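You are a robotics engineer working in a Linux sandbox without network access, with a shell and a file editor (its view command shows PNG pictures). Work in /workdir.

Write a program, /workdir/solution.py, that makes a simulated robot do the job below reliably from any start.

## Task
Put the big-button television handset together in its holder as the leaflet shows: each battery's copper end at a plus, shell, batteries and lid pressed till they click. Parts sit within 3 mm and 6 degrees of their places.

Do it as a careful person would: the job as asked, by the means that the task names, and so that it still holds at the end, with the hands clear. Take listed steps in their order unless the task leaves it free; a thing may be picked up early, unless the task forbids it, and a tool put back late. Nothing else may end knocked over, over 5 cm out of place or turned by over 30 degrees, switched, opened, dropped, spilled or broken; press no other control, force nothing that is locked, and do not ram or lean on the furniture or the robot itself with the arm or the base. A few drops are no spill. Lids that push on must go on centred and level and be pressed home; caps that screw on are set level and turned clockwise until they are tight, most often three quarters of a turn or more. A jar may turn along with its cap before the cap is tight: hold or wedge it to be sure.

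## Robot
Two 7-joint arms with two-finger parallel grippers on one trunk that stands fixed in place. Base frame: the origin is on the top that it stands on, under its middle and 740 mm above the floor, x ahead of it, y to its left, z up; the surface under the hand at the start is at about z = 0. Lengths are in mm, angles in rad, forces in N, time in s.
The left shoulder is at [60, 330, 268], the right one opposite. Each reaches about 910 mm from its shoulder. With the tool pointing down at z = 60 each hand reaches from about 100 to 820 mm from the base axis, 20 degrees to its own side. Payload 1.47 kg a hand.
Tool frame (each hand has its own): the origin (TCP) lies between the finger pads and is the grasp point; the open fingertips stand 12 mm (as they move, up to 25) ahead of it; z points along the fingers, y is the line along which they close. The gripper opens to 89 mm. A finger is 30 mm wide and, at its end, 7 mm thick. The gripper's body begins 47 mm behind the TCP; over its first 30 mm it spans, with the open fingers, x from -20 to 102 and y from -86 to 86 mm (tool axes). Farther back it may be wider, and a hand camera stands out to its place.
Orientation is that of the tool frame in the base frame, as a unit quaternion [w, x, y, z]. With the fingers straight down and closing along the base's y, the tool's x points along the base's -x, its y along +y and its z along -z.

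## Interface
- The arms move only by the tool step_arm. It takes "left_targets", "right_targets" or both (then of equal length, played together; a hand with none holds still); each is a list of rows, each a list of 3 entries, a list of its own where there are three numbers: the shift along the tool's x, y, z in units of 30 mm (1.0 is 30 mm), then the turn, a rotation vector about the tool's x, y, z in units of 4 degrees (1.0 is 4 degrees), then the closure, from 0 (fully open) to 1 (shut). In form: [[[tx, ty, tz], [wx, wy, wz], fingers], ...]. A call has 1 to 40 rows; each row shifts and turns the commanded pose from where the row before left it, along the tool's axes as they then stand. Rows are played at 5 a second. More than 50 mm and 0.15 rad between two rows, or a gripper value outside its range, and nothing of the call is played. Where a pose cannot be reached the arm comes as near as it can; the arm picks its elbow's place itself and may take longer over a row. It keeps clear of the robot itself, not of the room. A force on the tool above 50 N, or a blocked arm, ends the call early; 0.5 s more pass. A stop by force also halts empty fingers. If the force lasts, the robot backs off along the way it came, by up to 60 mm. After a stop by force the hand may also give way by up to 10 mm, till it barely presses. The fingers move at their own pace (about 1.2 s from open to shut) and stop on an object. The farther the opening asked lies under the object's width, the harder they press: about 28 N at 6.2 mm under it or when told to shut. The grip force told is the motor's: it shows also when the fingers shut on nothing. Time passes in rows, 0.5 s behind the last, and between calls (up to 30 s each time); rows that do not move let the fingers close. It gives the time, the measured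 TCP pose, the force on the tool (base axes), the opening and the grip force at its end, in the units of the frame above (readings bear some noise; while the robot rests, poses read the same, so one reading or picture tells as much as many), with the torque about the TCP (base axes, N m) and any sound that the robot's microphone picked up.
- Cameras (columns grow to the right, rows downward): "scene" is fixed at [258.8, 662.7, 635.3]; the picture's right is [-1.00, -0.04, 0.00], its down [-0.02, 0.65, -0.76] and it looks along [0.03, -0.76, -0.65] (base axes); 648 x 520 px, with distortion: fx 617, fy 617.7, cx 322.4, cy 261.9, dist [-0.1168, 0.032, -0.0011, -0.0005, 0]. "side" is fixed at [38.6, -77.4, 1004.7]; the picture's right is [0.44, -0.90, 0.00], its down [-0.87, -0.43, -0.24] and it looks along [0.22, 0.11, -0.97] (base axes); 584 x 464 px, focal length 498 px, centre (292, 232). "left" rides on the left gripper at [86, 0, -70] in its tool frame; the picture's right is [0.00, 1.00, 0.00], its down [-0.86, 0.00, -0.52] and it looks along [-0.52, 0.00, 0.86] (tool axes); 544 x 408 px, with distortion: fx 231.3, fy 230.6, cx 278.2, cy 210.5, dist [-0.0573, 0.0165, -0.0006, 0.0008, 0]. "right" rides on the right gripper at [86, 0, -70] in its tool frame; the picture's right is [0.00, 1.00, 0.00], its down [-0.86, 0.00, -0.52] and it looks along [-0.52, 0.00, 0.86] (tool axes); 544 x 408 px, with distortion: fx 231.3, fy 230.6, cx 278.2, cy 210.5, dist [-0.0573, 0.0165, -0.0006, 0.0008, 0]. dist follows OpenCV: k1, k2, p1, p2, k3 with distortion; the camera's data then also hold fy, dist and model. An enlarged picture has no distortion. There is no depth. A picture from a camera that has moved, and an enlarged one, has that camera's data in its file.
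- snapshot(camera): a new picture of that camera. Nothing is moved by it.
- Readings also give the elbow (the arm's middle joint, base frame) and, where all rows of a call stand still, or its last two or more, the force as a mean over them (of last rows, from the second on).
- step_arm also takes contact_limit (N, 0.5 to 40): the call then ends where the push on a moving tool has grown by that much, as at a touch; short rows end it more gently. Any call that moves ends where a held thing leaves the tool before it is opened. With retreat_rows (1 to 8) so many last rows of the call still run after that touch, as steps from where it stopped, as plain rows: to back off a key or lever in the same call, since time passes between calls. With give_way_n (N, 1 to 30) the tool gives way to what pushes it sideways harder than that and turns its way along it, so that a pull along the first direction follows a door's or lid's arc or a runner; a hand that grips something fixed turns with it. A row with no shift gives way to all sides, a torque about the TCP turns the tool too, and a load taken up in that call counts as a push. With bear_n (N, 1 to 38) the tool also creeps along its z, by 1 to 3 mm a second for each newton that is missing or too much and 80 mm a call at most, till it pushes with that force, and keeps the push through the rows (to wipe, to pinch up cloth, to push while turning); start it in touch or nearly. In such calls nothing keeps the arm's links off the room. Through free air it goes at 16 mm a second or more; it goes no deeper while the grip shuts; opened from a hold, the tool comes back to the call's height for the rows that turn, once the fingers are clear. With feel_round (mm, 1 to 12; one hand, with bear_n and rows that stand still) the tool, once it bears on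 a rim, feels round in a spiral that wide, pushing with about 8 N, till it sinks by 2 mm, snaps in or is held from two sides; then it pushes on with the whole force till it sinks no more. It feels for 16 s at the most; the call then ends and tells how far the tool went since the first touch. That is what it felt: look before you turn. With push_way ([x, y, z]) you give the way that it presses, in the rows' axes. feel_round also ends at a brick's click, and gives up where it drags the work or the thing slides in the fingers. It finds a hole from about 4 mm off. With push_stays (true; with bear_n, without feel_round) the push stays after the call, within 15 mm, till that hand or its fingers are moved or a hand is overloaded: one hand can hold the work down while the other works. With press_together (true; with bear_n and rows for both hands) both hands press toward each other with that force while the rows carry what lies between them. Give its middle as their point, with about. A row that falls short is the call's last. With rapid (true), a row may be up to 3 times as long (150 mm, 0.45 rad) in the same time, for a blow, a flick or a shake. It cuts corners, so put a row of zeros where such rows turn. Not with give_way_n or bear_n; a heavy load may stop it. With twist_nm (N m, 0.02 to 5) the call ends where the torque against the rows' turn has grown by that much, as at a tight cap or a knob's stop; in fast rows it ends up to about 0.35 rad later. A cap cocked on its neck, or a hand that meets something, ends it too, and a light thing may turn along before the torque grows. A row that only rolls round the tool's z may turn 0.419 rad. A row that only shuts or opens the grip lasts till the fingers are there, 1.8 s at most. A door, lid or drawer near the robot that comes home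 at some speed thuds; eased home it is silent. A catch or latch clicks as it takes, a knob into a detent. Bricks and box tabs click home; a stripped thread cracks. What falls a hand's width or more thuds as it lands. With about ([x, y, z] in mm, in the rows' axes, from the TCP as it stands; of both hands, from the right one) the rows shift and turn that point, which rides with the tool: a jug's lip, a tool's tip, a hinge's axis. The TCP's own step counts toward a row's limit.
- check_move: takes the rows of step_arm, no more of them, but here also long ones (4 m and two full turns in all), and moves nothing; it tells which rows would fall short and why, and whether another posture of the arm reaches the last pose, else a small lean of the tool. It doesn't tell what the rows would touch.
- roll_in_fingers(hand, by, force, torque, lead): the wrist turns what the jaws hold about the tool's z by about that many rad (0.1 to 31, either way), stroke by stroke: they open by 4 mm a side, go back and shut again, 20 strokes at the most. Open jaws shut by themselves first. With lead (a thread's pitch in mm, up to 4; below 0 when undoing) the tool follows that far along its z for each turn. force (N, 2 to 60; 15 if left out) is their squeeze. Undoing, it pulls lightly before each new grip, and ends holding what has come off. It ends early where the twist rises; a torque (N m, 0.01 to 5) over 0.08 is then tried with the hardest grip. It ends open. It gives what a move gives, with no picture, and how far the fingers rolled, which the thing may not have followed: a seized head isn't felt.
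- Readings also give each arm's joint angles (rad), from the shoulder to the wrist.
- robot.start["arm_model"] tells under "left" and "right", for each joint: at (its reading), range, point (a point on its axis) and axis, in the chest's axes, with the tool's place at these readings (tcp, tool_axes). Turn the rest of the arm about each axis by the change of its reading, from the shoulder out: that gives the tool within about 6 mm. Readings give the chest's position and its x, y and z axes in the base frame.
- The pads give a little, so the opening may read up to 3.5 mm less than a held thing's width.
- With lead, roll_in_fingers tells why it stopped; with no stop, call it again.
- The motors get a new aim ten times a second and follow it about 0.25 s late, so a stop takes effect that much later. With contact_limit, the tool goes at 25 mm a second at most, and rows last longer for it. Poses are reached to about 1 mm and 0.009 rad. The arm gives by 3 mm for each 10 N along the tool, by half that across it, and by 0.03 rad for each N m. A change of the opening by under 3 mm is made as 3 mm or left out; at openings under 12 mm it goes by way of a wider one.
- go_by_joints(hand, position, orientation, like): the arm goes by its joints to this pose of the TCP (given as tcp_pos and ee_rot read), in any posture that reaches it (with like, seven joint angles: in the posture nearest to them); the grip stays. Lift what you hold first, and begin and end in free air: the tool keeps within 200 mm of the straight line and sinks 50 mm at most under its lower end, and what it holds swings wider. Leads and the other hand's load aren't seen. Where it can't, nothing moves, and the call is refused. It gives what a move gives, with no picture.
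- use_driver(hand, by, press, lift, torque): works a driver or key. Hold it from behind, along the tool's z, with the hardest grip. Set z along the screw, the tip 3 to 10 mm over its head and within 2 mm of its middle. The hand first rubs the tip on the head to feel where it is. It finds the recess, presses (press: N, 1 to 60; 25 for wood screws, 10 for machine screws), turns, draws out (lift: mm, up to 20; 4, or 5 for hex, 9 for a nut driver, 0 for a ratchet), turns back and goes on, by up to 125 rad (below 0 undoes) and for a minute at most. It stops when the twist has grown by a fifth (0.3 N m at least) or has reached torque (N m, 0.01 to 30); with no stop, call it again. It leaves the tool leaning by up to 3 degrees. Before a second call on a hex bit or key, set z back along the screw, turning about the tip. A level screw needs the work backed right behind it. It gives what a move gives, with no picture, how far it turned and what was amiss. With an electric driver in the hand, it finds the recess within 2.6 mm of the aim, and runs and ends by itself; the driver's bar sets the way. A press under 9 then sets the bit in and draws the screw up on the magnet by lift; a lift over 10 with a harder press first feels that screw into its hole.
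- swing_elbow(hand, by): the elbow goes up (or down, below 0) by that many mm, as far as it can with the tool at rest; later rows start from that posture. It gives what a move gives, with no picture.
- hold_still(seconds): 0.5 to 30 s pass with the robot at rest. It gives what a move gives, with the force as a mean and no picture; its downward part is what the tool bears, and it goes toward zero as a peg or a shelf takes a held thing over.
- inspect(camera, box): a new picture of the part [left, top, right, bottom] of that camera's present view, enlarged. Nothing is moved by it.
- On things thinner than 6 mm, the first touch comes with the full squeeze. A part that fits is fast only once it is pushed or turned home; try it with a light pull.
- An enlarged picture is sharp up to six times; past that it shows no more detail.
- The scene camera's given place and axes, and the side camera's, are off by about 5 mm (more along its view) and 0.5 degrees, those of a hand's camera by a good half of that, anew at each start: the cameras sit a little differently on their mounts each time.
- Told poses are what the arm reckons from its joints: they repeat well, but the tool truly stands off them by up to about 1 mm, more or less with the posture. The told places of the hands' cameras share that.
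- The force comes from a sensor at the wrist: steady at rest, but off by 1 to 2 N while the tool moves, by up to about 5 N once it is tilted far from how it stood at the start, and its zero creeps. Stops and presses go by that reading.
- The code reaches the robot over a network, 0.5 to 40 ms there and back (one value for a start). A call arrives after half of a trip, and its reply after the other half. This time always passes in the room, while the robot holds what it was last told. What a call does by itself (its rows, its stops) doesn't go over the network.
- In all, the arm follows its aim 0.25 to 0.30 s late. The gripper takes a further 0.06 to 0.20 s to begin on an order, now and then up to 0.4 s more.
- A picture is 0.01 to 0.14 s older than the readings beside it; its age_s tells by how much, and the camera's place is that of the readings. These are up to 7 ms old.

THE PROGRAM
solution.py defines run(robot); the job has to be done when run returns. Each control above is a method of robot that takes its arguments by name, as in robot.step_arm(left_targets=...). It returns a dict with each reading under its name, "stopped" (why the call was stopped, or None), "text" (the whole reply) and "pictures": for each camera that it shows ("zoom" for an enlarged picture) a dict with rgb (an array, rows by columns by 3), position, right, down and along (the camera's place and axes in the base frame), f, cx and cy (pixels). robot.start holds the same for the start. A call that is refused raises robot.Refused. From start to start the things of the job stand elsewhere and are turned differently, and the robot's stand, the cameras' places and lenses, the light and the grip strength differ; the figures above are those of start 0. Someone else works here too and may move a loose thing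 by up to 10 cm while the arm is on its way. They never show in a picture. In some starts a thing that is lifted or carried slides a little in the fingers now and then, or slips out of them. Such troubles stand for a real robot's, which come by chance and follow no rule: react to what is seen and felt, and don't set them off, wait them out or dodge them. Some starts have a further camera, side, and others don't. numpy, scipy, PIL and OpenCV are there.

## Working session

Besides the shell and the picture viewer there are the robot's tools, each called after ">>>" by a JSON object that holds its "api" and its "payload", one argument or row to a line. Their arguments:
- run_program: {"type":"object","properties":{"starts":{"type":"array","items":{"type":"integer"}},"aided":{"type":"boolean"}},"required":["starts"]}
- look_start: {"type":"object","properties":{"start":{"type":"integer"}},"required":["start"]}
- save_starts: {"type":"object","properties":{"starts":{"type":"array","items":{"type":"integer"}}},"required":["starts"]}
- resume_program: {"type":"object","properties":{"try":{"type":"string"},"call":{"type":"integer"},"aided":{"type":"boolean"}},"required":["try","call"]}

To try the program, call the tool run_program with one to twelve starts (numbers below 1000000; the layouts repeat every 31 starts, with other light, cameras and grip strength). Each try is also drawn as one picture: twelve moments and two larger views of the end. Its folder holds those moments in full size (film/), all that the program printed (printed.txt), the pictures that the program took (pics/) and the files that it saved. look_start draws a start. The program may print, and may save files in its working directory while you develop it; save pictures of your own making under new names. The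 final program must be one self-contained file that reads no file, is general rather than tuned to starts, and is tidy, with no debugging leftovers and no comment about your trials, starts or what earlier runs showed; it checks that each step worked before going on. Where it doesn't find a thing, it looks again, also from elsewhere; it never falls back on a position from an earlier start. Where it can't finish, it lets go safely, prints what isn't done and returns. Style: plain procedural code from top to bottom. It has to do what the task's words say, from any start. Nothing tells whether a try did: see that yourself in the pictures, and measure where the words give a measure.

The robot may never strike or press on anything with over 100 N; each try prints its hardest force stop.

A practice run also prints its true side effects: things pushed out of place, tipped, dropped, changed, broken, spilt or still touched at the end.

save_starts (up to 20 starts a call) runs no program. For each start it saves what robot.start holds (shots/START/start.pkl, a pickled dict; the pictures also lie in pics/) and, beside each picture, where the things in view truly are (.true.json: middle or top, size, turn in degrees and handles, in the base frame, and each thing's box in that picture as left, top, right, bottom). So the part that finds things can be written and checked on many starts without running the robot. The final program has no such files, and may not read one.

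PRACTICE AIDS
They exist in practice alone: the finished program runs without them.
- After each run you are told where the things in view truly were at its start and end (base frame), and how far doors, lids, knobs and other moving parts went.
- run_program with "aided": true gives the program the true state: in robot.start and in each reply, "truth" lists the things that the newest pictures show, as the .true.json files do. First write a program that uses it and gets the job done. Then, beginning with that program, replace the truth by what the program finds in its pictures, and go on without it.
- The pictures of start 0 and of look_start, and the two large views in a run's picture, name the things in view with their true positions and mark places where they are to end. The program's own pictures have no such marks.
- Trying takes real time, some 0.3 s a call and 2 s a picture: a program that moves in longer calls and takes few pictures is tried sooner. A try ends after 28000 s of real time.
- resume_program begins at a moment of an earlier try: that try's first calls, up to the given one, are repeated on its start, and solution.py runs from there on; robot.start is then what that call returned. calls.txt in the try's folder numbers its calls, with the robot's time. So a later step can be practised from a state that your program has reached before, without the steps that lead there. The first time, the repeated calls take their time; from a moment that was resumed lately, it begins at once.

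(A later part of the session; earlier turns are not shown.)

View /workdir/v/a.png

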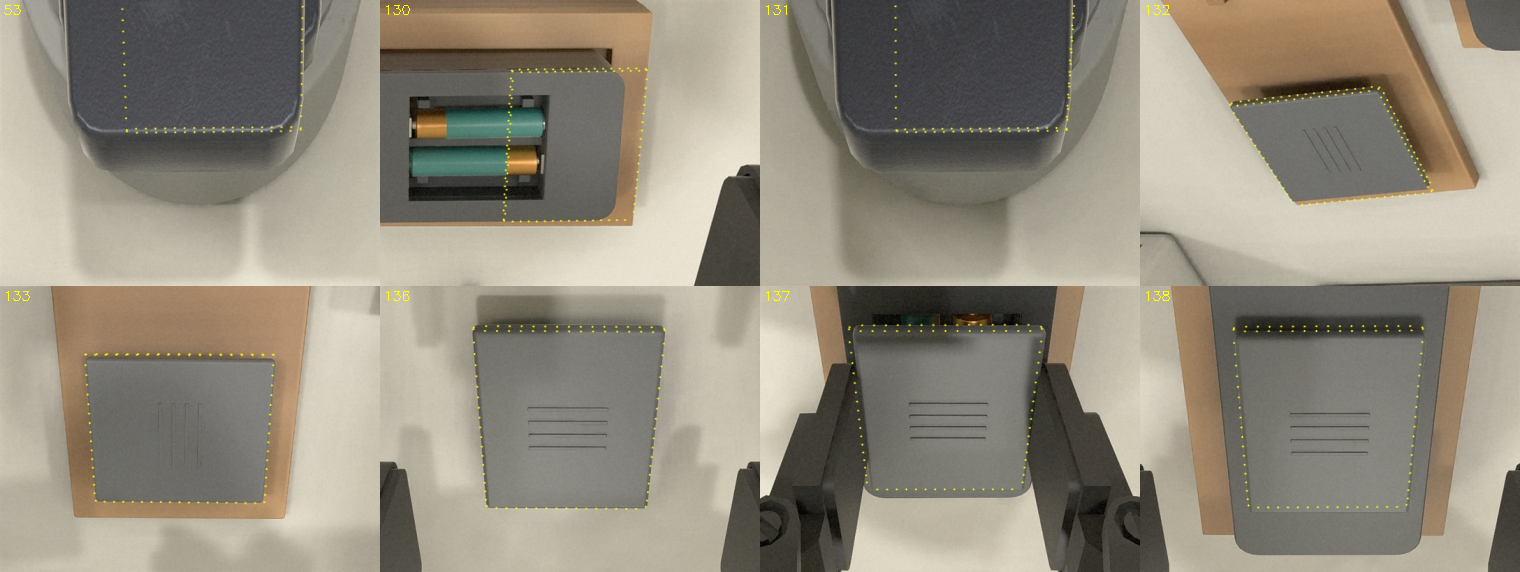

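```bash
cd /workdir; ls; cat src/e_find.py
```

```text
cal0.npy
cal1.py
cal2.py
calL.npy
calR.npy
clean.py
drop.py
drop_b.py
drop_o.py
ds.py
e1.py
ed.py
exp1.py
fit0.py
fv.py
ins.py
lg.sh
lib.py
lib0.py
m2.py
mk.sh
mont.py
mounts.pkl
old_collect.py
pics
rect.py
rs.py
runs
shots
solution.py
solution_044.py
src
src_011
src_016
src_021
src_026
src_034
src_044
start0
t1.py
t10.py
t11.py
t12.py
t13.py
t14.py
t15.py
t16.py
t17.py
t18.py
t19.py
t2.py
t20.py
t21.py
t22.py
t23.py
t24.py
t3.py
t30.py
t31.py
t32.py
t33.py
t34.py
t35.py
t4.py
t5.py
t6.py
t7.py
t8.py
t9.py
truth.py
v

# ---------------------------------------------------------------- finding things

def height_of(part):
    """The height in its own frame at which a part shows its colour."""
    return 0.0 if part.model is BATTERY else min(part.model[0].top + 2, 20)


def on_level(view, pixels, z):
    """The points at height z that the view shows at these pixels."""
    matrix = np.vstack([np.c_[np.diag(view.focal), view.centre], (0, 0, 1)])
    lens = np.zeros(5) if view.dist is None else np.array(view.dist, float)
    rays = cv2.undistortPoints(np.array(pixels, float).reshape(-1, 1, 2), matrix, lens)[:, 0]
    rays = np.c_[rays, np.ones(len(rays))] @ view.pose[:3, :3].T
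    return view.pose[:3, 3] + rays * ((z - view.pose[2, 3]) / np.minimum(rays[:, 2:], -0.05))


def in_work_area(view, point):
    """Whether a point lies on the table before the leaflet and is not behind the fingers."""
    for model, frame in view.in_front:
        if hidden(apply(inv(frame), [point]), apply(inv(frame), view.pose[:3, 3]), model)[0]:
            return False
    if job.bench is None:
        return norm(point) < 1000
    if min(norm(point[:2] - column) for column in SHOULDER.values()) < 75:
        return False
    x, y, _ = apply(inv(job.bench), point)
    return -460 < x < 400 and -380 < y < (330 if x < -200 else 175 if x < 245 else 135)


def colour_masks(view, part):
    """Where the view has about the part's colour, at several thresholds; the grey parts are a little bluish."""
    white = np.median(view.smooth[:250].reshape(-1, 3), 0).astype(np.float32)
    hue, saturation, value = cv2.split(cv2.cvtColor(view.rgb / white, cv2.COLOR_RGB2HSV))
    if part.colour is not None:
        near = abs(wrap(hue - part.colour[0])) < (28 if part.model is BOARD else 13)
        return [near & (saturation > share * part.colour[1]) for share in (0.3, 0.5, 0.75, 0.9)]
    bands = [(0, high) for high in (0.45, 0.55, 0.65, 0.75)]
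    if part.trail:
        bands += [(low, low + 0.33) for low in (0.3, 0.37, 0.44, 0.52, 0.6)]
    red, _, blue = cv2.split(view.smooth / white)
    shades = [(low < value) & (value < high) for low, high in bands]
    shades += [(blue > ratio * red) & (blue < 0.9) for ratio in (1.07, 1.14)]
    return [(saturation < 0.28) & shade for shade in shades]


def has_colour(view, part, frame):
    """Whether the view shows a small part's colour where that part would be."""
    points, _, tints = visible_edges(view, part.model, frame)
    inside = (points[(tints != WOOD).any(1)] + (0, 0, height_of(part))) / 2
    columns, rows = project(view, apply(frame, inside)).astype(int).T
    return len(points) > 30 and np.any(colour_masks(view, part), 0)[rows, columns].mean() > 0.5


def patches(view, part):
    """Frames of the patches in the view that have about the part's colour and size, the likeliest first."""
    found, astray = [], bool(part.trail)
    thinnest = 1 + 2 * (part.patch[1] // 20) * astray
    for mask in colour_masks(view, part):
        mask = cv2.morphologyEx(mask.astype(np.uint8), cv2.MORPH_OPEN, np.ones((thinnest, thinnest)))
        for contour in cv2.findContours(mask, cv2.RETR_LIST, cv2.CHAIN_APPROX_SIMPLE)[0]:
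            if cv2.contourArea(contour, True) < -6:
                outline = on_level(view, contour, part.rest + height_of(part))[:, :2].astype(np.float32)
                centre, size, angle = cv2.minAreaRect(outline)
                misfit = abs((np.sort(size)[::-1] - part.patch) / (9 + 0.14 * part.patch)).max()
                filled = cv2.contourArea(outline) / (size[0] * size[1] + 1)
                if misfit < 1 + 0.6 * astray and filled > 0.55 and in_work_area(view, np.array([*centre, part.rest])):
                    found.append((misfit - filled, pose((*centre, part.rest), angle + 90 * (size[0] < size[1]))))
    frames = []
    for misfit, frame in sorted(found, key=lambda entry: entry[0]):
        if all(norm(frame[:3, 3] - other[:3, 3]) > 9 for other in frames):
            frames.append(frame)
    return frames


def along_sight(picture, point, z):
    """The point at height z that the picture shows in the same spot as the given one."""
    eye = picture.pose[:3, 3]
    return eye + (point - eye) * (z - eye[2]) / (point[2] - eye[2])


def lying(picture, part, frame, z, roll=0.0, pitch=0.0):
    """The frame of a part that shows where the given one does, but lies at that height and tilt."""
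    middle = (0, 0, height_of(part))
    tilted = pose(along_sight(picture, apply(frame, middle), z + middle[2]), yaw_of(frame), pitch)
    return tilted @ twist(turn=(np.radians(roll), 0, 0)) @ inv(pose(middle))


def plain_lies(picture, part, frame):
    """The ways in which a part that is laid out or set down may lie, each with its freedom."""
    ways = [(z, 0) for z in {part.rest, part.foot}]
    if part.model is BATTERY:
        ways += [(13.25, 0), (9.9, 12.7), (9.9, -12.7)]
    depth = 5 if part is job.shell else 0.15
    return [(lying(picture, part, frame, z, 0, slope), (5, 5, depth + bool(slope), 0.01, 0.1 + bool(slope), 10))
            for z, slope in ways]


def stray_lies(picture, part, frame):
    """The ways in which a part that has fallen may lie, each with its freedom."""
    roll, pitch = np.minimum(900 / part.patch[::-1], 25) * (part.model is not BATTERY, 1)
    tilts = set(product((0, roll, -roll), (0, pitch, -pitch)))
    if part.button:
        tilts |= {(180, 0), *[tilt for angle in (68, -68, 120, -120) for tilt in ((angle, 0), (0, angle))]}
        levels = (0, 19)
    else:
        tilts |= {(2 * roll, 0), (-2 * roll, 0), (0, 2 * pitch), (0, -2 * pitch)}
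        levels = (0, 12, 24, 42) if job.back.seated else (0, 12, 24)
    frames = [frame] + [lying(picture, part, frame, part.foot + z, *tilt) for z, tilt in product(levels, tilts)]
    return [(frame, (6, 6, 10, roll + 0.01, pitch, 15)) for frame in frames]


def match(pictures, part, frame, turns, span):
    """The best fit of a part that lies within span mm of the frame, turned about so far; gives frame and share."""
    def likeliest(lies):
        found = []
        for lie, freedom in lies(pictures[0], part, frame):
            middle = pose(apply(lie, (0, 0, height_of(part))))
            frames = [middle @ pose(yaw=turn) @ inv(middle) @ lie for turn in turns]
            found.append((*search(pictures[0], part.model, frames, span), freedom))
        return sorted(found, key=lambda entry: -entry[1])[:14]

    fits = [fit(pictures, part.model, found, freedom, 2.2) for found, _, freedom in likeliest(plain_lies)]
    for found, _, freedom in likeliest(stray_lies) if part.trail else []:
        found, _ = fit(pictures, part.model, found, freedom, 2.2 + 0.02 * part.patch[0])
        found, share = fit(pictures, part.model, found, freedom, 2.2)
        fits.append((found, share - 0.05))
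    return max(fits, key=lambda entry: entry[1])


def identify(view, part, patch, slack=0):
    """Fits the part to an enlarged picture of a patch, or of what lies near it; gives its frame and share."""
    span = 7 + 0.02 * part.patch[0] + slack
    picture = enlarge(view, apply(patch, (0, 0, height_of(part))), 1.2 * part.patch[0] + 26 + 2 * span)
    turns = range(0, part.symmetry, 10)
    if part.model is BATTERY and not slack:
        return max((match([picture], part, patch @ pose(yaw=turn) @ pose((5, 0, 0)), range(-12, 13, 4), span)
                    for turn in (0, 180)), key=lambda entry: entry[1])
    if not (part.button or part.model is BATTERY):
        skews = range(-15, 16, 3) if slack else range(-6, 7, 2)
        turns = [turn + skew for turn in range(0, part.symmetry, 180) for skew in skews]
    return match([picture], part, patch, turns, span)
```

```bash
cd /workdir; cat src/a_head.py src/bb_models.py src/c_camera.py; cat mk.sh; cat t35.py
```

```text
import re
from contextlib import suppress
from copy import copy
from itertools import product
from types import SimpleNamespace

import cv2
import numpy as np
from numpy.linalg import inv, norm
from scipy.optimize import least_squares
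from scipy.spatial.transform import Rotation

SIDE = {"left": 1, "right": -1}
OTHER = {"left": "right", "right": "left"}
SHOULDER = {"left": np.array([60.0, 330.0]), "right": np.array([60.0, -330.0])}
CAMERA = np.array([86.0, 0.0, -70.0])
CROSSING = 78
HAND_CORNERS = np.array([(x, side * y, z) for side in (-1, 1) for x, y, z in (
    (110, 20, -55), (110, 20, -95), (20, 65, -47), (-20, 65, -47), (-64, 18, -78), (-45, 45, -200), (45, 45, -200))])
job = SimpleNamespace()


class Unfinished(Exception):
    """The job cannot go on."""


# ---------------------------------------------------------------- what the things look like
# A model is a list of convex prisms. A prism's tint is the change of colour on crossing its edge inwards.

DARK, LIGHT = (-0.58, -0.58, -0.58), (0.58, 0.58, 0.58)
WOOD, GREY, TEAL, GREEN = (1, 0, -1), (-1, 0, 1), (-1, 0.6, 0.4), (-1, 1, 0)


def prism(corners, top, height=0.0, tint=(0, 0, 0), axes=np.eye(4)):
    return SimpleNamespace(corners=np.array(corners, float), top=top, bottom=top - height, tint=tint, axes=axes)


def oblong(length, width, x=0.0, y=0.0, radius=0.0):
    corners = []
    for quarter, (i, j) in enumerate([(1, 1), (-1, 1), (-1, -1), (1, -1)]):
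        for angle in np.pi / 2 * (quarter + np.linspace(0, 1, 6 if radius else 1)):
            corners.append((x + i * (length / 2 - radius) + radius * np.cos(angle),
                            y + j * (width / 2 - radius) + radius * np.sin(angle)))
    return corners


def disc(diameter, x=0.0, y=0.0):
    return [(x + diameter / 2 * np.cos(a), y + diameter / 2 * np.sin(a)) for a in np.arange(28) * np.pi / 14]


def button(cap, flange, stem):
    return [prism(cap, 6, 4.9), prism(flange, 7.25, 1.25), prism(stem, 15.05, 7.8), prism(disc(5.35), 15.5, tint=DARK)]


SQUARE = button(oblong(12, 12), oblong(16, 16), oblong(8, 8))
ROCKER = button(oblong(26, 11), oblong(30, 15), oblong(14, 8))
ROUND = button(disc(14), disc(18), oblong(8, 8))
BIG = button(disc(24), disc(28), oblong(12, 12))
BOARD = [prism(oblong(184, 48), 1.6, tint=GREEN), prism(oblong(20, 16, -2), 10.6, 9),
         prism(disc(5, 86, -13), 1.6), prism(disc(5, -86), 1.6),
         *[prism(disc(3.3, 75.4, 5.9 * k), 1.6, tint=LIGHT) for k in range(-3, 4)]]
BACK = [prism(oblong(196, 56, radius=7), 20, 20), prism(oblong(50, 30, 40), 20, tint=LIGHT),
        prism(oblong(47, 39, -49.5), 20)]
BATTERY = [prism(disc(10.1), 11.5, 33.2, TEAL, pose(pitch=90)), prism(disc(10.1), 21.7, 10.2, WOOD, pose(pitch=90))]
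LID = [prism(oblong(54.7, 44.7), 3, 2.6)]
HOLES = [prism(outline, 16.7, tint=WOOD) for outline in (
    disc(25, 2), oblong(27, 12, 40, 12.5), oblong(27, 12, 40, -12.5), disc(15, 73, 11),
    *[oblong(13, 13, x, y) for x in (-58, -30) for y in (-12.5, 12.5)])]
RIM = [prism(oblong(190, 3, 0, y), 23, 6) for y in (-26.5, 26.5)] + [
    prism(oblong(3, 50, x), 23, 6) for x in (-96.5, 96.5)]
POSTS = [prism(disc(size, x, y), top, height) for x, y in ((86, -13), (-86, 0))
         for size, top, height in ((8, 27, 10), (4, 32, 5))]
SLAB = [prism(oblong(184, 48), 1.6, 1.6)]
PEGS = [prism(oblong(5, 4, x, y), 0, 5) for x in (-13, 13) for y in (-8, 8)]
MAST = [prism(disc(92), 50, 50), prism(oblong(190, 56, -22), 200, 150)]
BENCH = [prism(oblong(3000, 3000), 0, 50), prism(oblong(222, 82), 17, 17),
         *[prism(oblong(222, 16, 0, y), 23, 6) for y in (-33, 33)],
         *[prism(oblong(16, 82, x), 23, 6) for x in (-103, 103)]]


def thing(name, model, colour, patch, seat=(0, 0, 0), **more):
    """A part of the handset.

    colour, patch: the hue and saturation (None is grey) and the size that it shows from above
    base, seat: the part that it goes into, and where
    button: whether it is one of the buttons, which may tumble and are too small to hide their base
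    foot, rest: its height on the bare table, and where it is laid out
    handle, tips, shallow: where along it and how high on it the fingertips go, and how much higher they may stay
    widths, play: what the fingers close on, by the hand's turn against it, and how much wider they come down
    faces, tipping: which ways round the hand may stand, and how far it tips the part as it sets it down
    entry, release: how far above its seat it begins to go in, and is let go
    leeway: how much higher than that it may be let go
    press: the height of its top, if it has to be pressed till it clicks
    spots: where to look at it closely
    place, held: its frame on the bench and in the hand, while these are known
    trail: the frames near which it may have fallen, and may lie anyhow
    way, failed, barred: the way of taking it that is planned, those that did not work and those out of reach"""
    plain = dict(base=None, button=False, symmetry=360, foot=0.0, rest=0.0, handle=0, shallow=2.2, play=14,
                 faces=(0, 180), tipping=0, entry=6, release=-0.5, leeway=3, press=None, spots=[(0, 0)], place=None,
                 held=None, trail=[], way=None, failed=[], barred=[], seated=False)
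    return SimpleNamespace(name=name, model=model, colour=colour, patch=np.array(patch), seat=pose(seat),
                           **{**plain, **more})


def handset_parts(shell):
    """The parts in the order of the leaflet's steps."""
    key = dict(base=shell, button=True, tips=9.5, shallow=3.3, release=3.2, leeway=0.7)
    stem = dict(key, symmetry=90, widths={0: 8, 90: 8})
    rocker = dict(key, symmetry=180, widths={0: 8, 90: 14})
    back = thing("back shell", BACK, None, (196, 56), (0, 0, 23), base=shell, widths={0: 56}, tips=7, entry=13,
                 press=20, spots=[(-55, 0), (50, 0)])
    cell = dict(base=back, foot=5.25, rest=5.25, widths={0: 10.5, 90: 44}, play=7, tips=-3, shallow=1.6, entry=11,
                release=9.5, leeway=1.5, press=5.25)
    return [
        thing("big button", BIG, (265, 0.55), (28, 28), (2, 0, 11), **dict(stem, widths={0: 12, 90: 12})),
        thing("first rocker", ROCKER, None, (30, 15), (40, 12.5, 11), **rocker),
        thing("second rocker", ROCKER, None, (30, 15), (40, -12.5, 11), **rocker),
        thing("round button", ROUND, (1, 0.7), (18, 18), (73, 11, 11), **stem),
        thing("orange button", SQUARE, (23, 0.83), (16, 16), (-30, 12.5, 11), **stem),
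        thing("green button", SQUARE, (127, 0.45), (16, 16), (-30, -12.5, 11), **stem),
        thing("yellow button", SQUARE, (47, 0.88), (16, 16), (-58, 12.5, 11), **stem),
        thing("blue button", SQUARE, (222, 0.65), (16, 16), (-58, -12.5, 11), **stem),
        thing("circuit board", BOARD, (140, 0.42), (184, 48), (0, 0, 27), base=shell, rest=12, handle=-2,
              widths={0: 16, 90: 20}, tips=3.2, spots=[(-60, 0), (60, 0)]),
        back,
        thing("first battery", BATTERY, (178, 0.42), (33, 10), (-49.5, -7.2, 14.25), **cell),
        thing("second battery", BATTERY, (178, 0.42), (33, 10), (-49.5, 7.2, 14.25), **cell),
        thing("battery lid", LID, None, (55, 45), (-49.5, 0, 20), base=back, symmetry=180, foot=3.7, rest=17.8,
              widths={0: 45, 90: 55}, tips=-1, shallow=1.6, release=0, leeway=2.6, press=3.4)]

# ---------------------------------------------------------------- pictures

def camera_pose(picture):
    axes = np.c_[picture["right"], picture["down"], picture["along"]]
    return twist(picture["position"], Rotation.from_matrix(axes).as_rotvec())


def tip_length(opening):
    """How far the fingertips stand ahead of the TCP."""
    return np.interp(opening, (27, 45, 62, 89), (25.3, 23.4, 20.6, 12.2))


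def in_front(camera):
    """The fingers that stand in a hand camera's view, as a list of model and frame."""
    if camera not in SIDE:
        return []
    tip, gap = tip_length(job.now[camera + "_opening"]), job.now[camera + "_opening"] + 3
    fingers = [prism(oblong(33, thickness, 0, side * (gap + thickness) / 2), tip - back, 40)
               for side in (-1, 1) for thickness, back in ((7, -0.5), (13, 7), (40, 35))]
    return [(fingers + [prism(oblong(70, 170), -40, 60)], tool(camera))]


def prepared(picture, camera):
    """A picture with its camera's pose and lens, corrected by the calibration."""
    mount, lens = job.mount.get(camera, (np.eye(4), 1.0))
    smooth = cv2.GaussianBlur(picture["rgb"].astype(np.float32), (0, 0), 1.0)
    return SimpleNamespace(
        rgb=picture["rgb"], smooth=smooth, grain=1.5 + 1.5 * np.median(norm(smooth[2:] - smooth[:-2], axis=2)),
        camera=camera, pose=camera_pose(picture) @ mount, dist=picture.get("dist"), in_front=in_front(camera),
        focal=lens * np.array([picture["f"], picture.get("fy", picture["f"])]),
        centre=np.array([picture["cx"], picture["cy"]]))


def project(picture, points):
    local = apply(inv(picture.pose), points)
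    depth = np.maximum(local[..., 2], 1e-3)
    x, y = np.clip(local[..., 0] / depth, -2, 2), np.clip(local[..., 1] / depth, -2, 2)
    if picture.dist is not None:
        k1, k2, p1, p2, k3 = picture.dist
        r2 = x * x + y * y
        radial = 1 + r2 * (k1 + r2 * (k2 + r2 * k3))
        x, y = (x * radial + 2 * p1 * x * y + p2 * (r2 + 2 * x * x),
                y * radial + 2 * p2 * x * y + p1 * (r2 + 2 * y * y))
    return np.stack([x, y], -1) * picture.focal + picture.centre


def snapshot(camera):
    return prepared(job.robot.snapshot(camera=camera)["pictures"][camera], camera)


def hand_view(hand):
    """Where a hand's camera looks now, without a new picture."""
    view = copy(job.first_views[hand])
    view.pose = tool(hand) @ job.first_views[hand].on_tool @ job.mount[hand][0]
    return view


def enlarge(view, point, span):
    """An enlarged picture, about span mm wide, of what the view shows round the point."""
    size = np.array(view.rgb.shape[1::-1])
    width = span * view.focal[0] / apply(inv(view.pose), point)[2]
    half = np.clip(width / size[0], 1 / 6, 0.9) * size / 2
    middle = np.clip(project(view, point), half, size - half)
    box = np.r_[middle - half, middle + half].round().astype(int).tolist()
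    return prepared(job.robot.inspect(camera=view.camera, box=box)["pictures"]["zoom"], view.camera)
#!/bin/bash
cd /workdir; cat $(ls src/[a-w]*_*.py | LC_ALL=C sort) > clean.py
python - <<'PY'
import re
s = open('clean.py').read()
s = re.sub(r'\n+(# -{20,})', r'\n\n\n\1', s)
open('clean.py', 'w').write(s)
PY
if [ "$1" = clean ]; then cp clean.py solution.py; else cat clean.py src/x_debug.py $1 > solution.py; fi
python -c "import ast;ast.parse(open('solution.py').read())" && wc -l clean.py
from t23 import *
import re,lib
from concurrent.futures import ProcessPoolExecutor
def one(run):
    out=[]
    log=open(f'runs/{run}/log.txt').read()
    pl={}
    for m in re.finditer(r'\[(\d+) \d+s\] ==== plan ([a-z ]+?) (?:left|right) \d+ \(.*?\) +\(([-\d.]+),([-\d.]+),([-\d.]+) y([-\d.]+)',log):
        pl.setdefault(m[2],(int(m[1]),pose([float(m[k]) for k in (3,4,5)],float(m[6]))))
    S=setup(run,70); job.leaflet_end=-300
    for f in sorted(glob.glob(f'runs/{run}/pics/*_left.png')+glob.glob(f'runs/{run}/pics/*_right.png'),key=lambda f:int(f.split('/')[-1].split('_')[0])):
        n,cam=f.split('/')[-1][:-4].split('_'); n=int(n)
        if cam not in S['mount'] or n<28: continue
        V=loadpic(f[:-4],cam,S['mount'][cam])
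        for part in job.parts:
            if part.name in pl and n<pl[part.name][0]*1.12:
                true=job.bench@pl[part.name][1]; u=project(V,true[:3,3]); part.trail=[]
                if 25<u[0]<520 and 25<u[1]<(370 if 190<u[0]<370 else 260):
                    ps=[p for p in patches(V,part) if off_holder(p)]
                    r=next((i for i,p in enumerate(ps) if norm(p[:2,3]-true[:2,3])<20),-1)
                    im=None
                    if r<0:
                        A=crop(V,true,max(part.patch[0]*1.5,90),200); ms=colour_masks(V,part)
                        im=np.hstack([cv2.warpAffine(x,A,(200,200)) for x in ((np.clip(V.rgb[:,:,::-1]/255*1.3,0,1)**.7*255).astype(np.uint8),np.dstack([m.astype(np.uint8)*255 for m in ms[:3]]))])
                        cv2.putText(im,f'{run[-3:]} {n} {part.name}',(3,12),0,0.4,(0,0,255),1)
                    out.append((run,n,part.name,r,im))
    return out
runs=[r[5:] for r in sorted(glob.glob('runs/054_*')+glob.glob('runs/040_*')+glob.glob('runs/045_*')+glob.glob('runs/055_*'))]
with ProcessPoolExecutor(8) as ex: R=sum(ex.map(one,runs),[])
for name in sorted({x[2] for x in R}):
    rr=[x for x in R if x[2]==name]; print(name,sum(0<=x[3]<4 for x in rr),'/',len(rr),end='; ')
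ims=[x[4] for x in R if x[4] is not None and sys.argv[1] in x[2]][:24]
while len(ims)%4: ims.append(ims[0]*0)
cv2.imwrite('v/a.png',np.vstack([np.hstack(ims[i:i+4]) for i in range(0,len(ims),4)]))
```

```bash
cd /workdir; cat src/f_look.py; grep -n "def hidden" -A22 src/d_fit.py
```

```text
def level(frame):
    return pose((*frame[:2, 3], 0), yaw_of(frame))


def search_views():
    """Views in which to look for the holder: those of the start, then new ones from high up."""
    yield from [job.first_views[name] for name in ("scene", "right", "left", "side") if name in job.first_views]
    for way in (-45, 0, 45):
        for hand in SIDE:
            yaw = way * SIDE[hand]
            go(hand, hand_pose((*(SHOULDER[hand] + 380 * pose(yaw=yaw)[:2, 0]), 330), yaw), 330)
            yield snapshot(hand)
            yield snapshot("scene")


def shell_in(view):
    """The front shell's frame as the view shows it, or None."""
    for patch in patches(view, job.shell)[:3]:
        frame, share = identify(view, job.shell, patch)
        if share > 0.5:
            return frame
    return None


def find_holder():
    for view in search_views():
        frame = shell_in(view)
        if frame is not None:
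            job.bench = level(frame)
            return
    raise Unfinished("the front shell was not found")


def close_ups(part, frame, span=0):
    """Enlarged pictures of a part that is taken to be at that frame."""
    span = max(span, min(part.patch[0] + 40, 110))
    return [enlarge(hand_view(job.hand), apply(frame, (*spot, height_of(part))), span) for spot in part.spots]


def shell_model():
    """What there is to see of the front shell."""
    return [hole for hole, part in zip(HOLES, job.parts) if not part.seated] + RIM + POSTS


def calibrate(hand):
    """Finds how the hand's camera really sits, and the shell's true place, from views of the shell."""
    job.mount[hand] = (np.eye(4), 1.0)
    model, middle = shell_model(), pose((0, 0, 17))
    out = job.bench[:2, 3] - SHOULDER[hand]
    shots = []
    for wound, distance, sight in ((40, 260, (-0.3, 0, 1)), (100, 170, (-0.6, 0.35, 1)), (200, 170, (-0.5, -0.3, 1)),
                                   (150, 220, (-0.2, 0.3, 1))):
        yaw = np.degrees(np.arctan2(out[1], out[0])) + SIDE[hand] * wound
        views = [viewpoint(apply(job.bench, (0, 0, 17)), distance, yaw + turn, 0, sight)
                 for turn in (0, 15, -15, 30, -30, 45, -45)]
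        go(hand, min(views, key=lambda frame: max(strain(hand, frame), 10)), 100)
        if not shots and len(job.mount) == 1:
            seen = shell_in(snapshot(hand))
            job.bench = job.bench if seen is None else level(seen)
        pictures = close_ups(job.shell, job.bench)
        frame, _ = search(pictures[0], model, [lying(pictures[0], job.shell, job.bench, z) for z in (-7, 0, 7)], 8)
        for _ in range(2):
            frame, share = fit(pictures, model, frame, (5, 5, 5, 1, 1, 2), 2.5)
        if share > 0.55:
            shots.append((pictures, frame))
    if len(shots) < 2:
        del job.mount[hand]
        return

    def misfit(x):
        errors = [x / (3, 3, 4, 0.4, 0.4, 0.4, 0.5, 50, 50, 0.7, 50)]
        for pictures, frame in shots:
            seen = inv(pictures[0].pose) @ frame @ middle
            seen[2, 3] *= 1 + x[6] / 100
            error = inv(job.bench @ pose(x[7:10], x[10]) @ middle) @ pictures[0].pose @ twist(
                x[:3], np.radians(x[3:6])) @ seen
            errors += [error[:3, 3] / 0.2, np.degrees(turn_of(error)) / (0.2, 0.2, 0.06)]
        return np.concatenate(errors)

    job.bench = level(job.bench)
    x = least_squares(misfit, np.zeros(11)).x
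    job.mount[hand] = (twist(x[:3], np.radians(x[3:6])), 1 + x[6] / 100)
    job.shell.place = job.bench = job.bench @ pose(x[7:10], x[10])


def use(hand):
    """Makes this the working hand."""
    if hand != job.hand:
        park(OTHER[hand])
        job.hand = hand


def calibrate_hands():
    """Calibrates the camera of each hand that reaches the holder, the nearer one last."""
    for hand in sorted(SIDE, key=lambda hand: -norm(job.bench[:2, 3] - SHOULDER[hand])):
        if min(strain(hand, job.bench @ hand_pose((0, 0, 100), yaw)) for yaw in range(0, 360, 90)) < 10:
            use(hand)
            calibrate(hand)
    if not job.mount:
        raise Unfinished("no hand's camera shows the front shell")
    if job.hand not in job.mount:
        use(*job.mount)


def off_holder(frame):
    return (abs(apply(inv(job.bench), frame[:3, 3])[:2]) > (111, 41)).any()


def is_new(part, frame):
    """Whether what shows at that frame is not another part, whose place is known."""
    return all(norm(frame[:3, 3] - other.place[:3, 3]) > 7 for other in job.parts
               if other.place is not None and (other.model is part.model or not other.seated))


def pick_out(view, part, guesses):
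    """The frame at which the view shows a missing part, at a patch or near one of the guesses, or None."""
    spots = [patch for patch in patches(view, part) if is_new(part, patch) and (part.trail or off_holder(patch))]
    best, most = None, 0.58
    for spot, slack in [*product(spots[:4], [0]), *product(guesses, [6])]:
        frame, share = identify(view, part, spot, slack)
        if share > most and is_new(part, frame) and (part.patch[0] > 100 or has_colour(view, part, frame)):
            best, most = frame, share
        if most > 0.72:
            break
    return best


def blind(frame, point):
    """Whether the robot's mast hides the point from the camera of a hand at that pose."""
    return hidden(np.array([point]), apply(frame, CAMERA), MAST)[0]


def look_down(point, distance, heading):
    """Has the working hand look down on the point, along the heading if that is easy; tells whether it can."""
    def cost(frame):
        return effort(job.hand, frame) + 10 * abs(np.sin(np.radians(yaw_of(frame) - heading)))

    job.closure[job.hand] = 0.0
    views = [viewpoint(point, distance, heading + turn, lean) for turn in range(0, 360, 30) for lean in (15, 0, -15)]
    for view in sorted(views, key=cost):
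        if strain(job.hand, view) < 100 and not blind(view, point) and in_reach(job.hand, view, 100):
            return go(job.hand, view, 100)
    return False


def survey(part):
    """Makes sure, from close by, of a part that has been found astray; forgets its trail if it lies as if set down."""
    frame, part.place = part.place, None
    if look_down(apply(frame, (0, 0, height_of(part))), 140 + 0.45 * part.patch[0], yaw_of(frame) + 90):
        frame, share = identify(hand_view(job.hand), part, frame)
        if share > (0.55 if part.button else 0.7) and is_new(part, frame):
            part.place = frame
            if frame[2, 2] > 0.9999 and min(abs(frame[2, 3] - z) for z in (part.rest, part.foot)) < 0.5:
                part.trail = []


def look_for(part):
    """Looks where a part may have fallen, then over the table from one place after another, till it shows."""
    across = yaw_of(job.bench) + 90
    looks = [(apply(job.bench, (*spot, 0)), 340, across, []) for spot in (
        (0, -120), (0, 60), (-190, -20), (190, -60), (-170, -170), (60, -220), (-200, 130), (0, 0))]
    if part.trail:
        middle = np.mean([frame[:3, 3] for frame in part.trail], 0)
        guesses = [] if part.button else part.trail
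        looks = [(middle, 220 + 0.4 * part.patch[0], heading, guesses) for heading in (across, across + 90)] + looks
    for hand, (point, distance, heading, guesses) in product(sorted(job.mount, key=job.hand.__ne__), looks):
        use(hand)
        if not look_down(point, distance, heading):
            continue
        view = snapshot(hand)
        for other in job.parts:
            if other.place is None:
                other.place = pick_out(view, other, guesses if other is part else [])
        if part.place is not None and part.trail:
            survey(part)
        if part.place is not None:
            return
    if part.trail:
        raise Unfinished(f"the {part.name} was not found")
    lose(part, [job.bench])
    look_for(part)


def lose(part, frames):
    """Notes that a part may have fallen near those frames."""
    part.place, part.trail = None, []
    for frame in frames:
        spot = raised(level(frame), part.foot + (40 if job.back.seated else 15))
        if all(norm(spot[:3, 3] - other[:3, 3]) > 12 for other in part.trail):
            part.trail.append(spot)
4:def hidden(points, eye, model):
5-    """Which points a prism of the model hides from the eye; all in the model's frame."""
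6-    out = np.zeros(len(points), bool)
7-    for solid in model:
8-        if solid.top > solid.bottom:
9-            start, end = apply(inv(solid.axes), points), apply(inv(solid.axes), eye)
10-            sides = np.roll(solid.corners, -1, 0) - solid.corners
11-            sides = sides[:, ::-1] * (1, -1) / norm(sides, axis=1)[:, None]
12-            faces = np.vstack([np.c_[sides, np.zeros(len(sides))], (0, 0, 1), (0, 0, -1)])
13-            limits = np.r_[(sides * solid.corners).sum(1), solid.top, -solid.bottom] - 0.15
14-            slope = (end - start) @ faces.T + 1e-9
15-            crossing = (limits - start @ faces.T) / slope
16-            out |= np.where(slope < 0, crossing, 0).max(1) < np.where(slope > 0, crossing, 1).min(1)
17-    return out
18-
19-
20-def prism_edges(solid, eye):
21-    """Rows of point, outward normal across the line of sight and tint along the edges of a prism."""
22-    eye = apply(inv(solid.axes), eye)
23-    low, high = [np.c_[solid.corners, np.full(len(solid.corners), z)] for z in (solid.bottom, solid.top)]
24-    starts, ends = high, np.roll(high, -1, 0)
25-    if solid.top > solid.bottom:
26-        facing = np.cross(ends - high, eye - high)[:, 2] < 0
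```

```bash
cd /workdir; cat src/g_work.py src/h_main.py
```

```text
# ---------------------------------------------------------------- taking parts

# A way of taking a part is the hand, its turn against the part and its slant: how far it leans, is set off along the
# fingers' width and is turned off the square. A part that is taken at a slant is set down and taken anew.
SLANTS = sorted((60 * any(slant) + np.dot(np.abs(slant), (1.3, 1, 1)), slant)
                for slant in product((0, 22, -22, 35, -35), (0, 11, -11), (0, 12, -12, 25, -25)))


def grip(part, turn, lean=0, aside=0, skew=0):
    """The hand's pose in the frame of a part that it takes."""
    dip = min(part.patch[turn % 180 // 90] / 2, 15) * np.tan(np.radians(abs(lean)))
    fingertips = hand_pose((part.handle, 0, part.tips + max(dip - 1.9, 0)), turn + skew, lean)
    return fingertips @ pose((aside, 0, -tip_length(part.widths[turn % 180])))


def surroundings(part):
    """The models and frames of the things that stand about a part."""
    things = [(other.model + SLAB * (other.model is BOARD), other.place) for other in job.parts
              if other.name != part.name and other.place is not None]
    if part.model is BATTERY and 12.5 < part.place[2, 3] < 14 and not part.trail:
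        things.append((PEGS, part.place))
    return things + [(BENCH + POSTS, job.bench)]


def covered(points, things):
    """The share of the points that lie in or under one of the things."""
    return np.any([hidden(apply(inv(frame), points), apply(inv(frame), (0, 0, 1e5)), model)
                   for model, frame in things], 0).mean()


def crowding(part, frame, width, spare):
    """How badly other things stand in the way of fingers that come down on a part, open to its width and to spare."""
    shares = []
    for margin in (0, 4):
        edge = (width + spare) / 2 + margin
        fingers = [(x, side * y, tip_length(width) - back) for x in np.linspace(-16 - margin, 16 + margin, 9)
                   for side in (-1, 1) for y, back in ((width / 2 + 1, 0), (edge, 0), (edge + 7, 0), (edge + 12, 10))]
        shares.append(covered(apply(frame, fingers), surroundings(part)))
    return 150 * (shares[0] > 0) + 400 * shares[0] + 200 * shares[1]


def best_way(part):
    """The best way of taking a part and, where it fits several ways round, the best seat."""
    seats = [part.seat @ pose(yaw=turn) for turn in range(0, 360, part.symmetry)]
    if part.model is LID:
        seats = [min(seats, key=lambda seat: norm(turn_of(inv(part.base.place @ seat) @ part.place)))]
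    best, least = None, np.inf
    for (awkwardness, slant), axis, half in product(SLANTS, part.widths, part.faces):
        if awkwardness - 40 > least or (slant[2] and not (part.button or (part.model is BATTERY and axis))):
            continue
        start = part.place @ grip(part, axis + half, *slant)
        failures = [(20, 60)[way[2] == slant] for way in part.failed if way[1] % 180 == axis]
        hindrance = (awkwardness + crowding(part, start, part.widths[axis], part.play) + 0.6 * part.widths[axis]
                     + sum(failures) + 100 * blind(raised(start, 35), part.place[:3, 3]))
        for hand, seat in product(job.mount, seats):
            way, end = (hand, axis + half, slant), part.base.place @ seat @ grip(part, axis + half)
            cost = (hindrance + effort(hand, start) + strain(hand, end) + 60 * (hand != job.hand)
                    + 0.08 * abs(winding(hand, start) - winding(hand, end))
                    + 80 * part.failed.count(way) + 1000 * (way in part.barred) - 40 * (way == part.way))
            if cost < least:
                best, least = (way, seat), cost
    return best


def plan(part):
    """Settles the way of taking a part. One that lies far back shows that the leaflet ends short of it."""
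    x, y, _ = apply(inv(job.bench), part.place[:3, 3])
    if y > 160:
        job.leaflet_end = np.clip(x + 25, job.leaflet_end, -175)
    for _ in range(40):
        part.way, part.seat = best_way(part)
        hand, part.turn, part.slant = part.way
        part.grip, part.width = grip(part, part.turn, *part.slant), part.widths[part.turn % 180]
        use(hand)
        straighten(hand)
        job.closure[hand] = 1 - (part.width + 20) / 89
        if in_reach(hand, raised(part.place @ part.grip, 35), CROSSING, part.place @ part.grip):
            return
        part.barred.append(part.way)


def hover(frame, opening):
    """Takes the empty hand to where its camera shows what lies under that pose."""
    job.closure[job.hand] = 1 - opening / 89
    return go(job.hand, raised(frame, 35), CROSSING)


def locate(part):
    """Takes a close look at a loose part and tells whether it is still there."""
    frame, share = match(close_ups(part, part.place), part, part.place, (-4, 0, 4), 7)
    if share > 0.45:
        part.place = frame
    else:
        part.failed.append(part.way)
        lose(part, [part.place])
    return part.place is not None


def holding(part):
    """Whether the fingers, told to shut, stand at the part's width."""
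    set_opening(job.hand, 0)
    return abs(job.now[job.hand + "_opening"] - part.width) < 3


def grasp(part):
    """Comes down on a part with open fingers and shuts them; tells whether they hold it."""
    hand, goal = job.hand, part.place @ part.grip
    deeper = 2 if part.trail else 0
    job.closure[hand] = 1 - (part.width + part.play) / 89
    if creep(hand, backed(goal, -deeper), backed(goal, 14)) > part.shallow + 2 * deeper:
        return False
    squared = part.place @ pose(yaw=part.slant[2])
    part.held = inv(goal) @ squared
    part.held[[0, 2], 3] = (inv(tool(hand)) @ squared)[[0, 2], 3]
    job.load = part
    return holding(part)


def let_go(part):
    if job.closure[job.hand] == 1:
        set_opening(job.hand, max(job.now[job.hand + "_opening"], part.width) + 8)
    part.held = job.load = None
    lift(job.hand, 30)


def pick_up(part):
    """Takes a part that has been found; tells whether that worked."""
    plan(part)
    if not (part.button or part.trail) and hover(part.base.place @ part.seat @ grip(part, part.turn), 60):
        measure_base(part)
    if hover(raised(part.place, 20 * bool(part.trail)) @ part.grip, part.width + 20):
        if not (part.trail or (locate(part) and best_way(part)[0] == part.way)):
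            return False
        if grasp(part):
            return True
        let_go(part)
        lose(part, [part.place])
    part.failed.append(part.way)
    return False


def room_for(part):
    """Points just above the ground, in a part's frame, that cover it and the room for the fingers round it."""
    return list(product(*[np.linspace(-1, 1, 9) * (size / 2 + 30) for size in part.patch], [1 - part.foot]))


def free_spot(part):
    """A place on the bare table where the part is easy to set down and to take."""
    things, room, options = surroundings(part), room_for(part), []
    for x, y in product(np.arange(-200, 80 - part.patch[0] / 2, 20), range(-190, 31, 20)):
        spot = pose(apply(job.bench, (x, y, part.foot)), yaw_of(part.place))
        cost = 2000 * covered(apply(spot, room), things) + 0.05 * norm((spot - part.place)[:2, 3])
        for turn in range(0, 360, 45 if part.tipping else 360):
            frame, again = spot @ pose(yaw=turn, pitch=part.tipping), spot @ pose(yaw=turn) @ grip(part, part.turn)
            options.append((cost + effort(job.hand, frame @ part.grip) + strain(job.hand, again), frame))
    return min(options, key=lambda option: option[0])[1]


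def set_down(part):
    """Sets the held part down on the bare table; if it has been lost, notes where."""
    hand, place = job.hand, free_spot(part)
    goal = place @ inv(part.held)
    if holding(part):
        go(hand, raised(goal, 15), CROSSING)
    if holding(part):
        creep(hand, raised(goal, -5))
        part.place, part.trail = pose((*(tool(hand) - goal)[:2, 3], 0)) @ place, []
    else:
        lose(part, [frame @ part.held for frame in (*job.way, tool(hand)) if norm((frame - tool(hand))[:3, 3]) < 75])
    part.way = None
    part.failed.clear()
    part.barred.clear()
    let_go(part)


def turn_over(part):
    """Takes a tumbled button by the sides of its flange and sets it down a good way nearer to upright."""
    stem, side = part.place[:3, 2], int(abs(part.place[2, 1]) < abs(part.place[2, 0]))
    across = np.cross(stem, (0, 0, 1))
    if len(part.model[0].corners) == 4:
        across = np.copysign(1, across @ part.place[:3, side]) * part.place[:3, side]
    flange = pose(apply(part.place, (0, 0, 6.6)), np.degrees(np.arctan2(-across[0], across[1])))
    stand_in = copy(part)
    vars(stand_in).update(place=flange, widths={0: part.patch[side]}, handle=-4, tips=-4, foot=10, shallow=0, play=10,
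                          faces=(0,), tipping=50)
    if pick_up(stand_in):
        set_down(stand_in)
    lose(part, stand_in.trail or [stand_in.place])


# ---------------------------------------------------------------- putting parts in

def sits_well(part):
    """Looks at the held part and tells whether it still sits in the fingers as it was taken."""
    frame = tool(job.hand) @ part.held
    along, across = np.roll((2, 0.4), part.turn % 180 // 90)
    seen, share = fit(close_ups(part, frame), part.model, frame, (along, across, 0.1, 0.2, 0.2, 0.2), 2)
    return share > 0.2 and norm(seen[:3, 3] - frame[:3, 3]) < 1.8


def measure_base(part):
    """Brings the place of what the part goes into up to date, if the camera shows enough of it."""
    base = part.base
    pictures = close_ups(part, base.place @ part.seat, 120)
    for picture in pictures:
        picture.in_front += [(other.model, other.place) for other in job.parts if other.seated and other.base is base]
        if part.held is not None:
            picture.in_front.append((part.model, tool(job.hand) @ part.held))
    model = shell_model() if base is job.shell else base.model
    near, far = [fit(pictures, model, start, (1.5, 1.5, 0.03, 0.02, 0.02, 0.4), 2)
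                 for start in (base.place, search(pictures[0], model, [base.place], 4)[0])]
    frame, share = far if far[1] > near[1] + 0.1 else near
    if share > 0.4:
        base.place = frame


def lower_in(part):
    """Lowers the held part into its seat, feeling for it if need be; tells whether it got there."""
    if part.button:
        measure_base(part)
    hand, goal = job.hand, part.base.place @ part.seat @ inv(part.held)
    if creep(hand, raised(goal, part.release), raised(goal, part.entry + 2)) > part.leeway:
        bear(hand, 6, 5, feel_round=3)
    above = tool(hand)[2, 3] - goal[2, 3] - part.release
    if part.button and above < -1:
        lift(hand, -above)  # the fingers need to be over the shell's rim to open
    return above < part.leeway + 0.4


def in_seat(part):
    """Whether a part lies in its seat, or near enough to it to be pressed home."""
    error, slack = inv(part.base.place @ part.seat) @ part.place, 1.8 if part.press else 1
    return norm(error[:3, 3]) < 2.8 * slack and abs(wrap(yaw_of(error), part.symmetry)) < 4.5 and error[2, 2] > 0.985


def shows_seated(part):
    """Whether the camera, from where it is, shows a part in its seat."""
    seat = part.base.place @ part.seat
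    part.place, share = fit(close_ups(part, seat), part.model, seat, (2, 2, 0.3, 0.3, 0.3, 3), 2.5)
    if share < (0.4 if part.press else 0.6) or not in_seat(part):
        lose(part, [*part.trail, seat])
    return part.place is not None


def put_in(part):
    """Carries the held part to its seat, lets go of it there and looks at it; if it won't go in, sets it down."""
    clicks = job.clicks
    above = raised(part.base.place @ part.seat, part.entry + 5) @ inv(part.held)
    if go(job.hand, above, CROSSING) and sits_well(part) and (lower_in(part) or job.clicks > clicks):
        let_go(part)
    else:
        set_down(part)
        if part.place is not None:
            return
    hover(part.base.place @ part.seat @ part.grip, part.width + 24)
    shows_seated(part)


def touch(part, spots, turns=(0, 180)):
    """Sets shut fingertips down towards the handiest of these spots of a part; tells whether the hand got there."""
    hand = job.hand
    goals = [hand_pose(spot + (0, 0, 24.3), yaw_of(part.place) + turn)
             for spot, turn in product(apply(part.place, spots), turns)]
    goal = min(goals, key=lambda at: effort(hand, at) + crowding(part, at, 0, 0) + norm((at - part.place)[:2, 3]))
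    set_opening(hand, 0)
    if not go(hand, raised(goal, 45), CROSSING):
        return False
    creep(hand, goal, raised(goal, 12))
    return True


def press_home(part, clicks):
    """Presses on a part with shut fingers; tells whether more than so many clicks have been heard by then."""
    if touch(part, [(0, 0, part.press - 2)]):
        for force in (12, 22, 30, 38):
            bear(job.hand, force, 8)
            if job.clicks > clicks:
                break
        lift(job.hand, 30)
    return job.clicks > clicks


def drag(part):
    """Draws a part that is hemmed in a little way into the clear; the back shell is drawn by its battery bay."""
    things, room = surroundings(part), apply(part.place, room_for(part))
    shift = min((pose(35 * pose(yaw=way)[:3, 0]) for way in range(0, 360, 30)),
                key=lambda shift: covered(apply(shift, room), things))
    spots = list(product(np.linspace(-0.5, 0.5, 5) * part.patch[0], np.linspace(-0.3, 0.3, 3) * part.patch[1], [0]))
    if touch(part, [(-49.5, 0, 10)]) if part is job.back else touch(part, spots, range(0, 360, 15)):
        start = job.aim[job.hand]
        play(job.hand, [start] * 5 + line(start, shift @ start, 3), bear_n=4, give_way_n=8)
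        lift(job.hand, 30)
    part.failed.append(part.failed[-1])
    lose(part, [part.place, shift @ part.place])



# ---------------------------------------------------------------- the job

def begin(robot):
    job.robot, job.now = robot, dict(robot.start)
    job.mount, job.closure, job.bench, job.hand, job.clicks = {}, {"left": 0.0, "right": 0.0}, None, None, 0
    job.leaflet_end, job.load = -300, None
    job.aim = {hand: tool(hand) for hand in SIDE}
    job.shell = thing("front shell", HOLES, None, (196, 56), spots=[(-45, 0), (45, 0)])
    job.parts = handset_parts(job.shell)
    job.back = job.parts[9]
    job.first_views = {name: prepared(picture, name) for name, picture in robot.start["pictures"].items()}
    for hand in SIDE:
        job.first_views[hand].on_tool = inv(tool(hand)) @ job.first_views[hand].pose


def assemble(part):
    """Takes a part and puts it in; one that lies askew or is hard to get at is first set down in the clear."""
    clicks, presses = job.clicks, 0
    for _ in range(16):
        if part.place is None:
            look_for(part)
        if in_seat(part) and presses < 2:
            if part.press is None or press_home(part, clicks):
                part.place = part.base.place @ part.seat if part.press else part.place
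                part.trail, part.seated = [], True
                return
            presses += 1
            lose(part, [part.place])
        elif len(part.failed) % 4 == 3 and off_holder(part.place):
            drag(part)
        elif part.button and part.place[2, 2] < 0.6:
            turn_over(part)
        elif pick_up(part):
            presses = 0
            if part.trail or any(part.slant):
                set_down(part)
            else:
                put_in(part)
    raise Unfinished(f"the {part.name} would not go in")


def check_buttons(buttons):
    """Looks the buttons over, since putting in one may have nudged another, and sees to any that is out of place."""
    for heading in (90, 0, 45):
        if buttons and look_down(apply(job.bench, (0, 0, 25)), 190, yaw_of(job.bench) + heading):
            buttons = [part for part in buttons if not shows_seated(part)]
    for part in buttons:
        part.seated = False
        assemble(part)


def plus_ahead(picture, seat):
    """How much brighter the cross stroke of a plus shows at a battery seat's +x end than at the other, -1 to 1."""
    strokes = [[[(end * x, y + along, -5.25) for along in np.linspace(-2.5, 2.5, 6)]
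                for x, y in product(np.linspace(13, 17, 9), range(-2, 3))] for end in (1, -1)]
    ahead, behind = sample(picture.smooth, project(picture, apply(seat, strokes))).mean(3).min(2).max(1)
    return (ahead - behind) / (ahead + behind)


def read_marks(batteries):
    """Turns each battery's seat so that the copper end comes to lie at the plus that is printed in the bay."""
    bay = apply(job.back.place, (-49.5, 0, 9))
    for heading in (90, 0, 45):
        if look_down(bay, 150, yaw_of(job.bench) + heading):
            measure_base(batteries[0])
            picture = enlarge(hand_view(job.hand), bay, 80)
            readings = [plus_ahead(picture, job.back.place @ part.seat) for part in batteries]
            if min(readings) < -0.12 and max(readings) > 0.12:
                for part, reading in zip(batteries, readings):
                    part.seat = part.seat @ pose(yaw=180 * (reading < 0))
                return
    raise Unfinished("the plus marks could not be read")


def withdraw():
    """Sets down what is held and takes the hand clear."""
    if job.load:
        set_down(job.load)
    if job.hand:
        park(job.hand)


def run(robot):
    begin(robot)
    *buttons, board, back, first_battery, second_battery, lid = job.parts
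    try:
        find_holder()
        calibrate_hands()
        for part in buttons:
            assemble(part)
        check_buttons(buttons)
        assemble(board)
        assemble(back)
        read_marks([first_battery, second_battery])
        assemble(first_battery)
        assemble(second_battery)
        assemble(lid)
        print("The handset is put together.")
    except (Unfinished, robot.Refused) as trouble:
        print(f"Stopped: {trouble}. Not fitted:", ", ".join(part.name for part in job.parts if not part.seated))
    withdraw()
```

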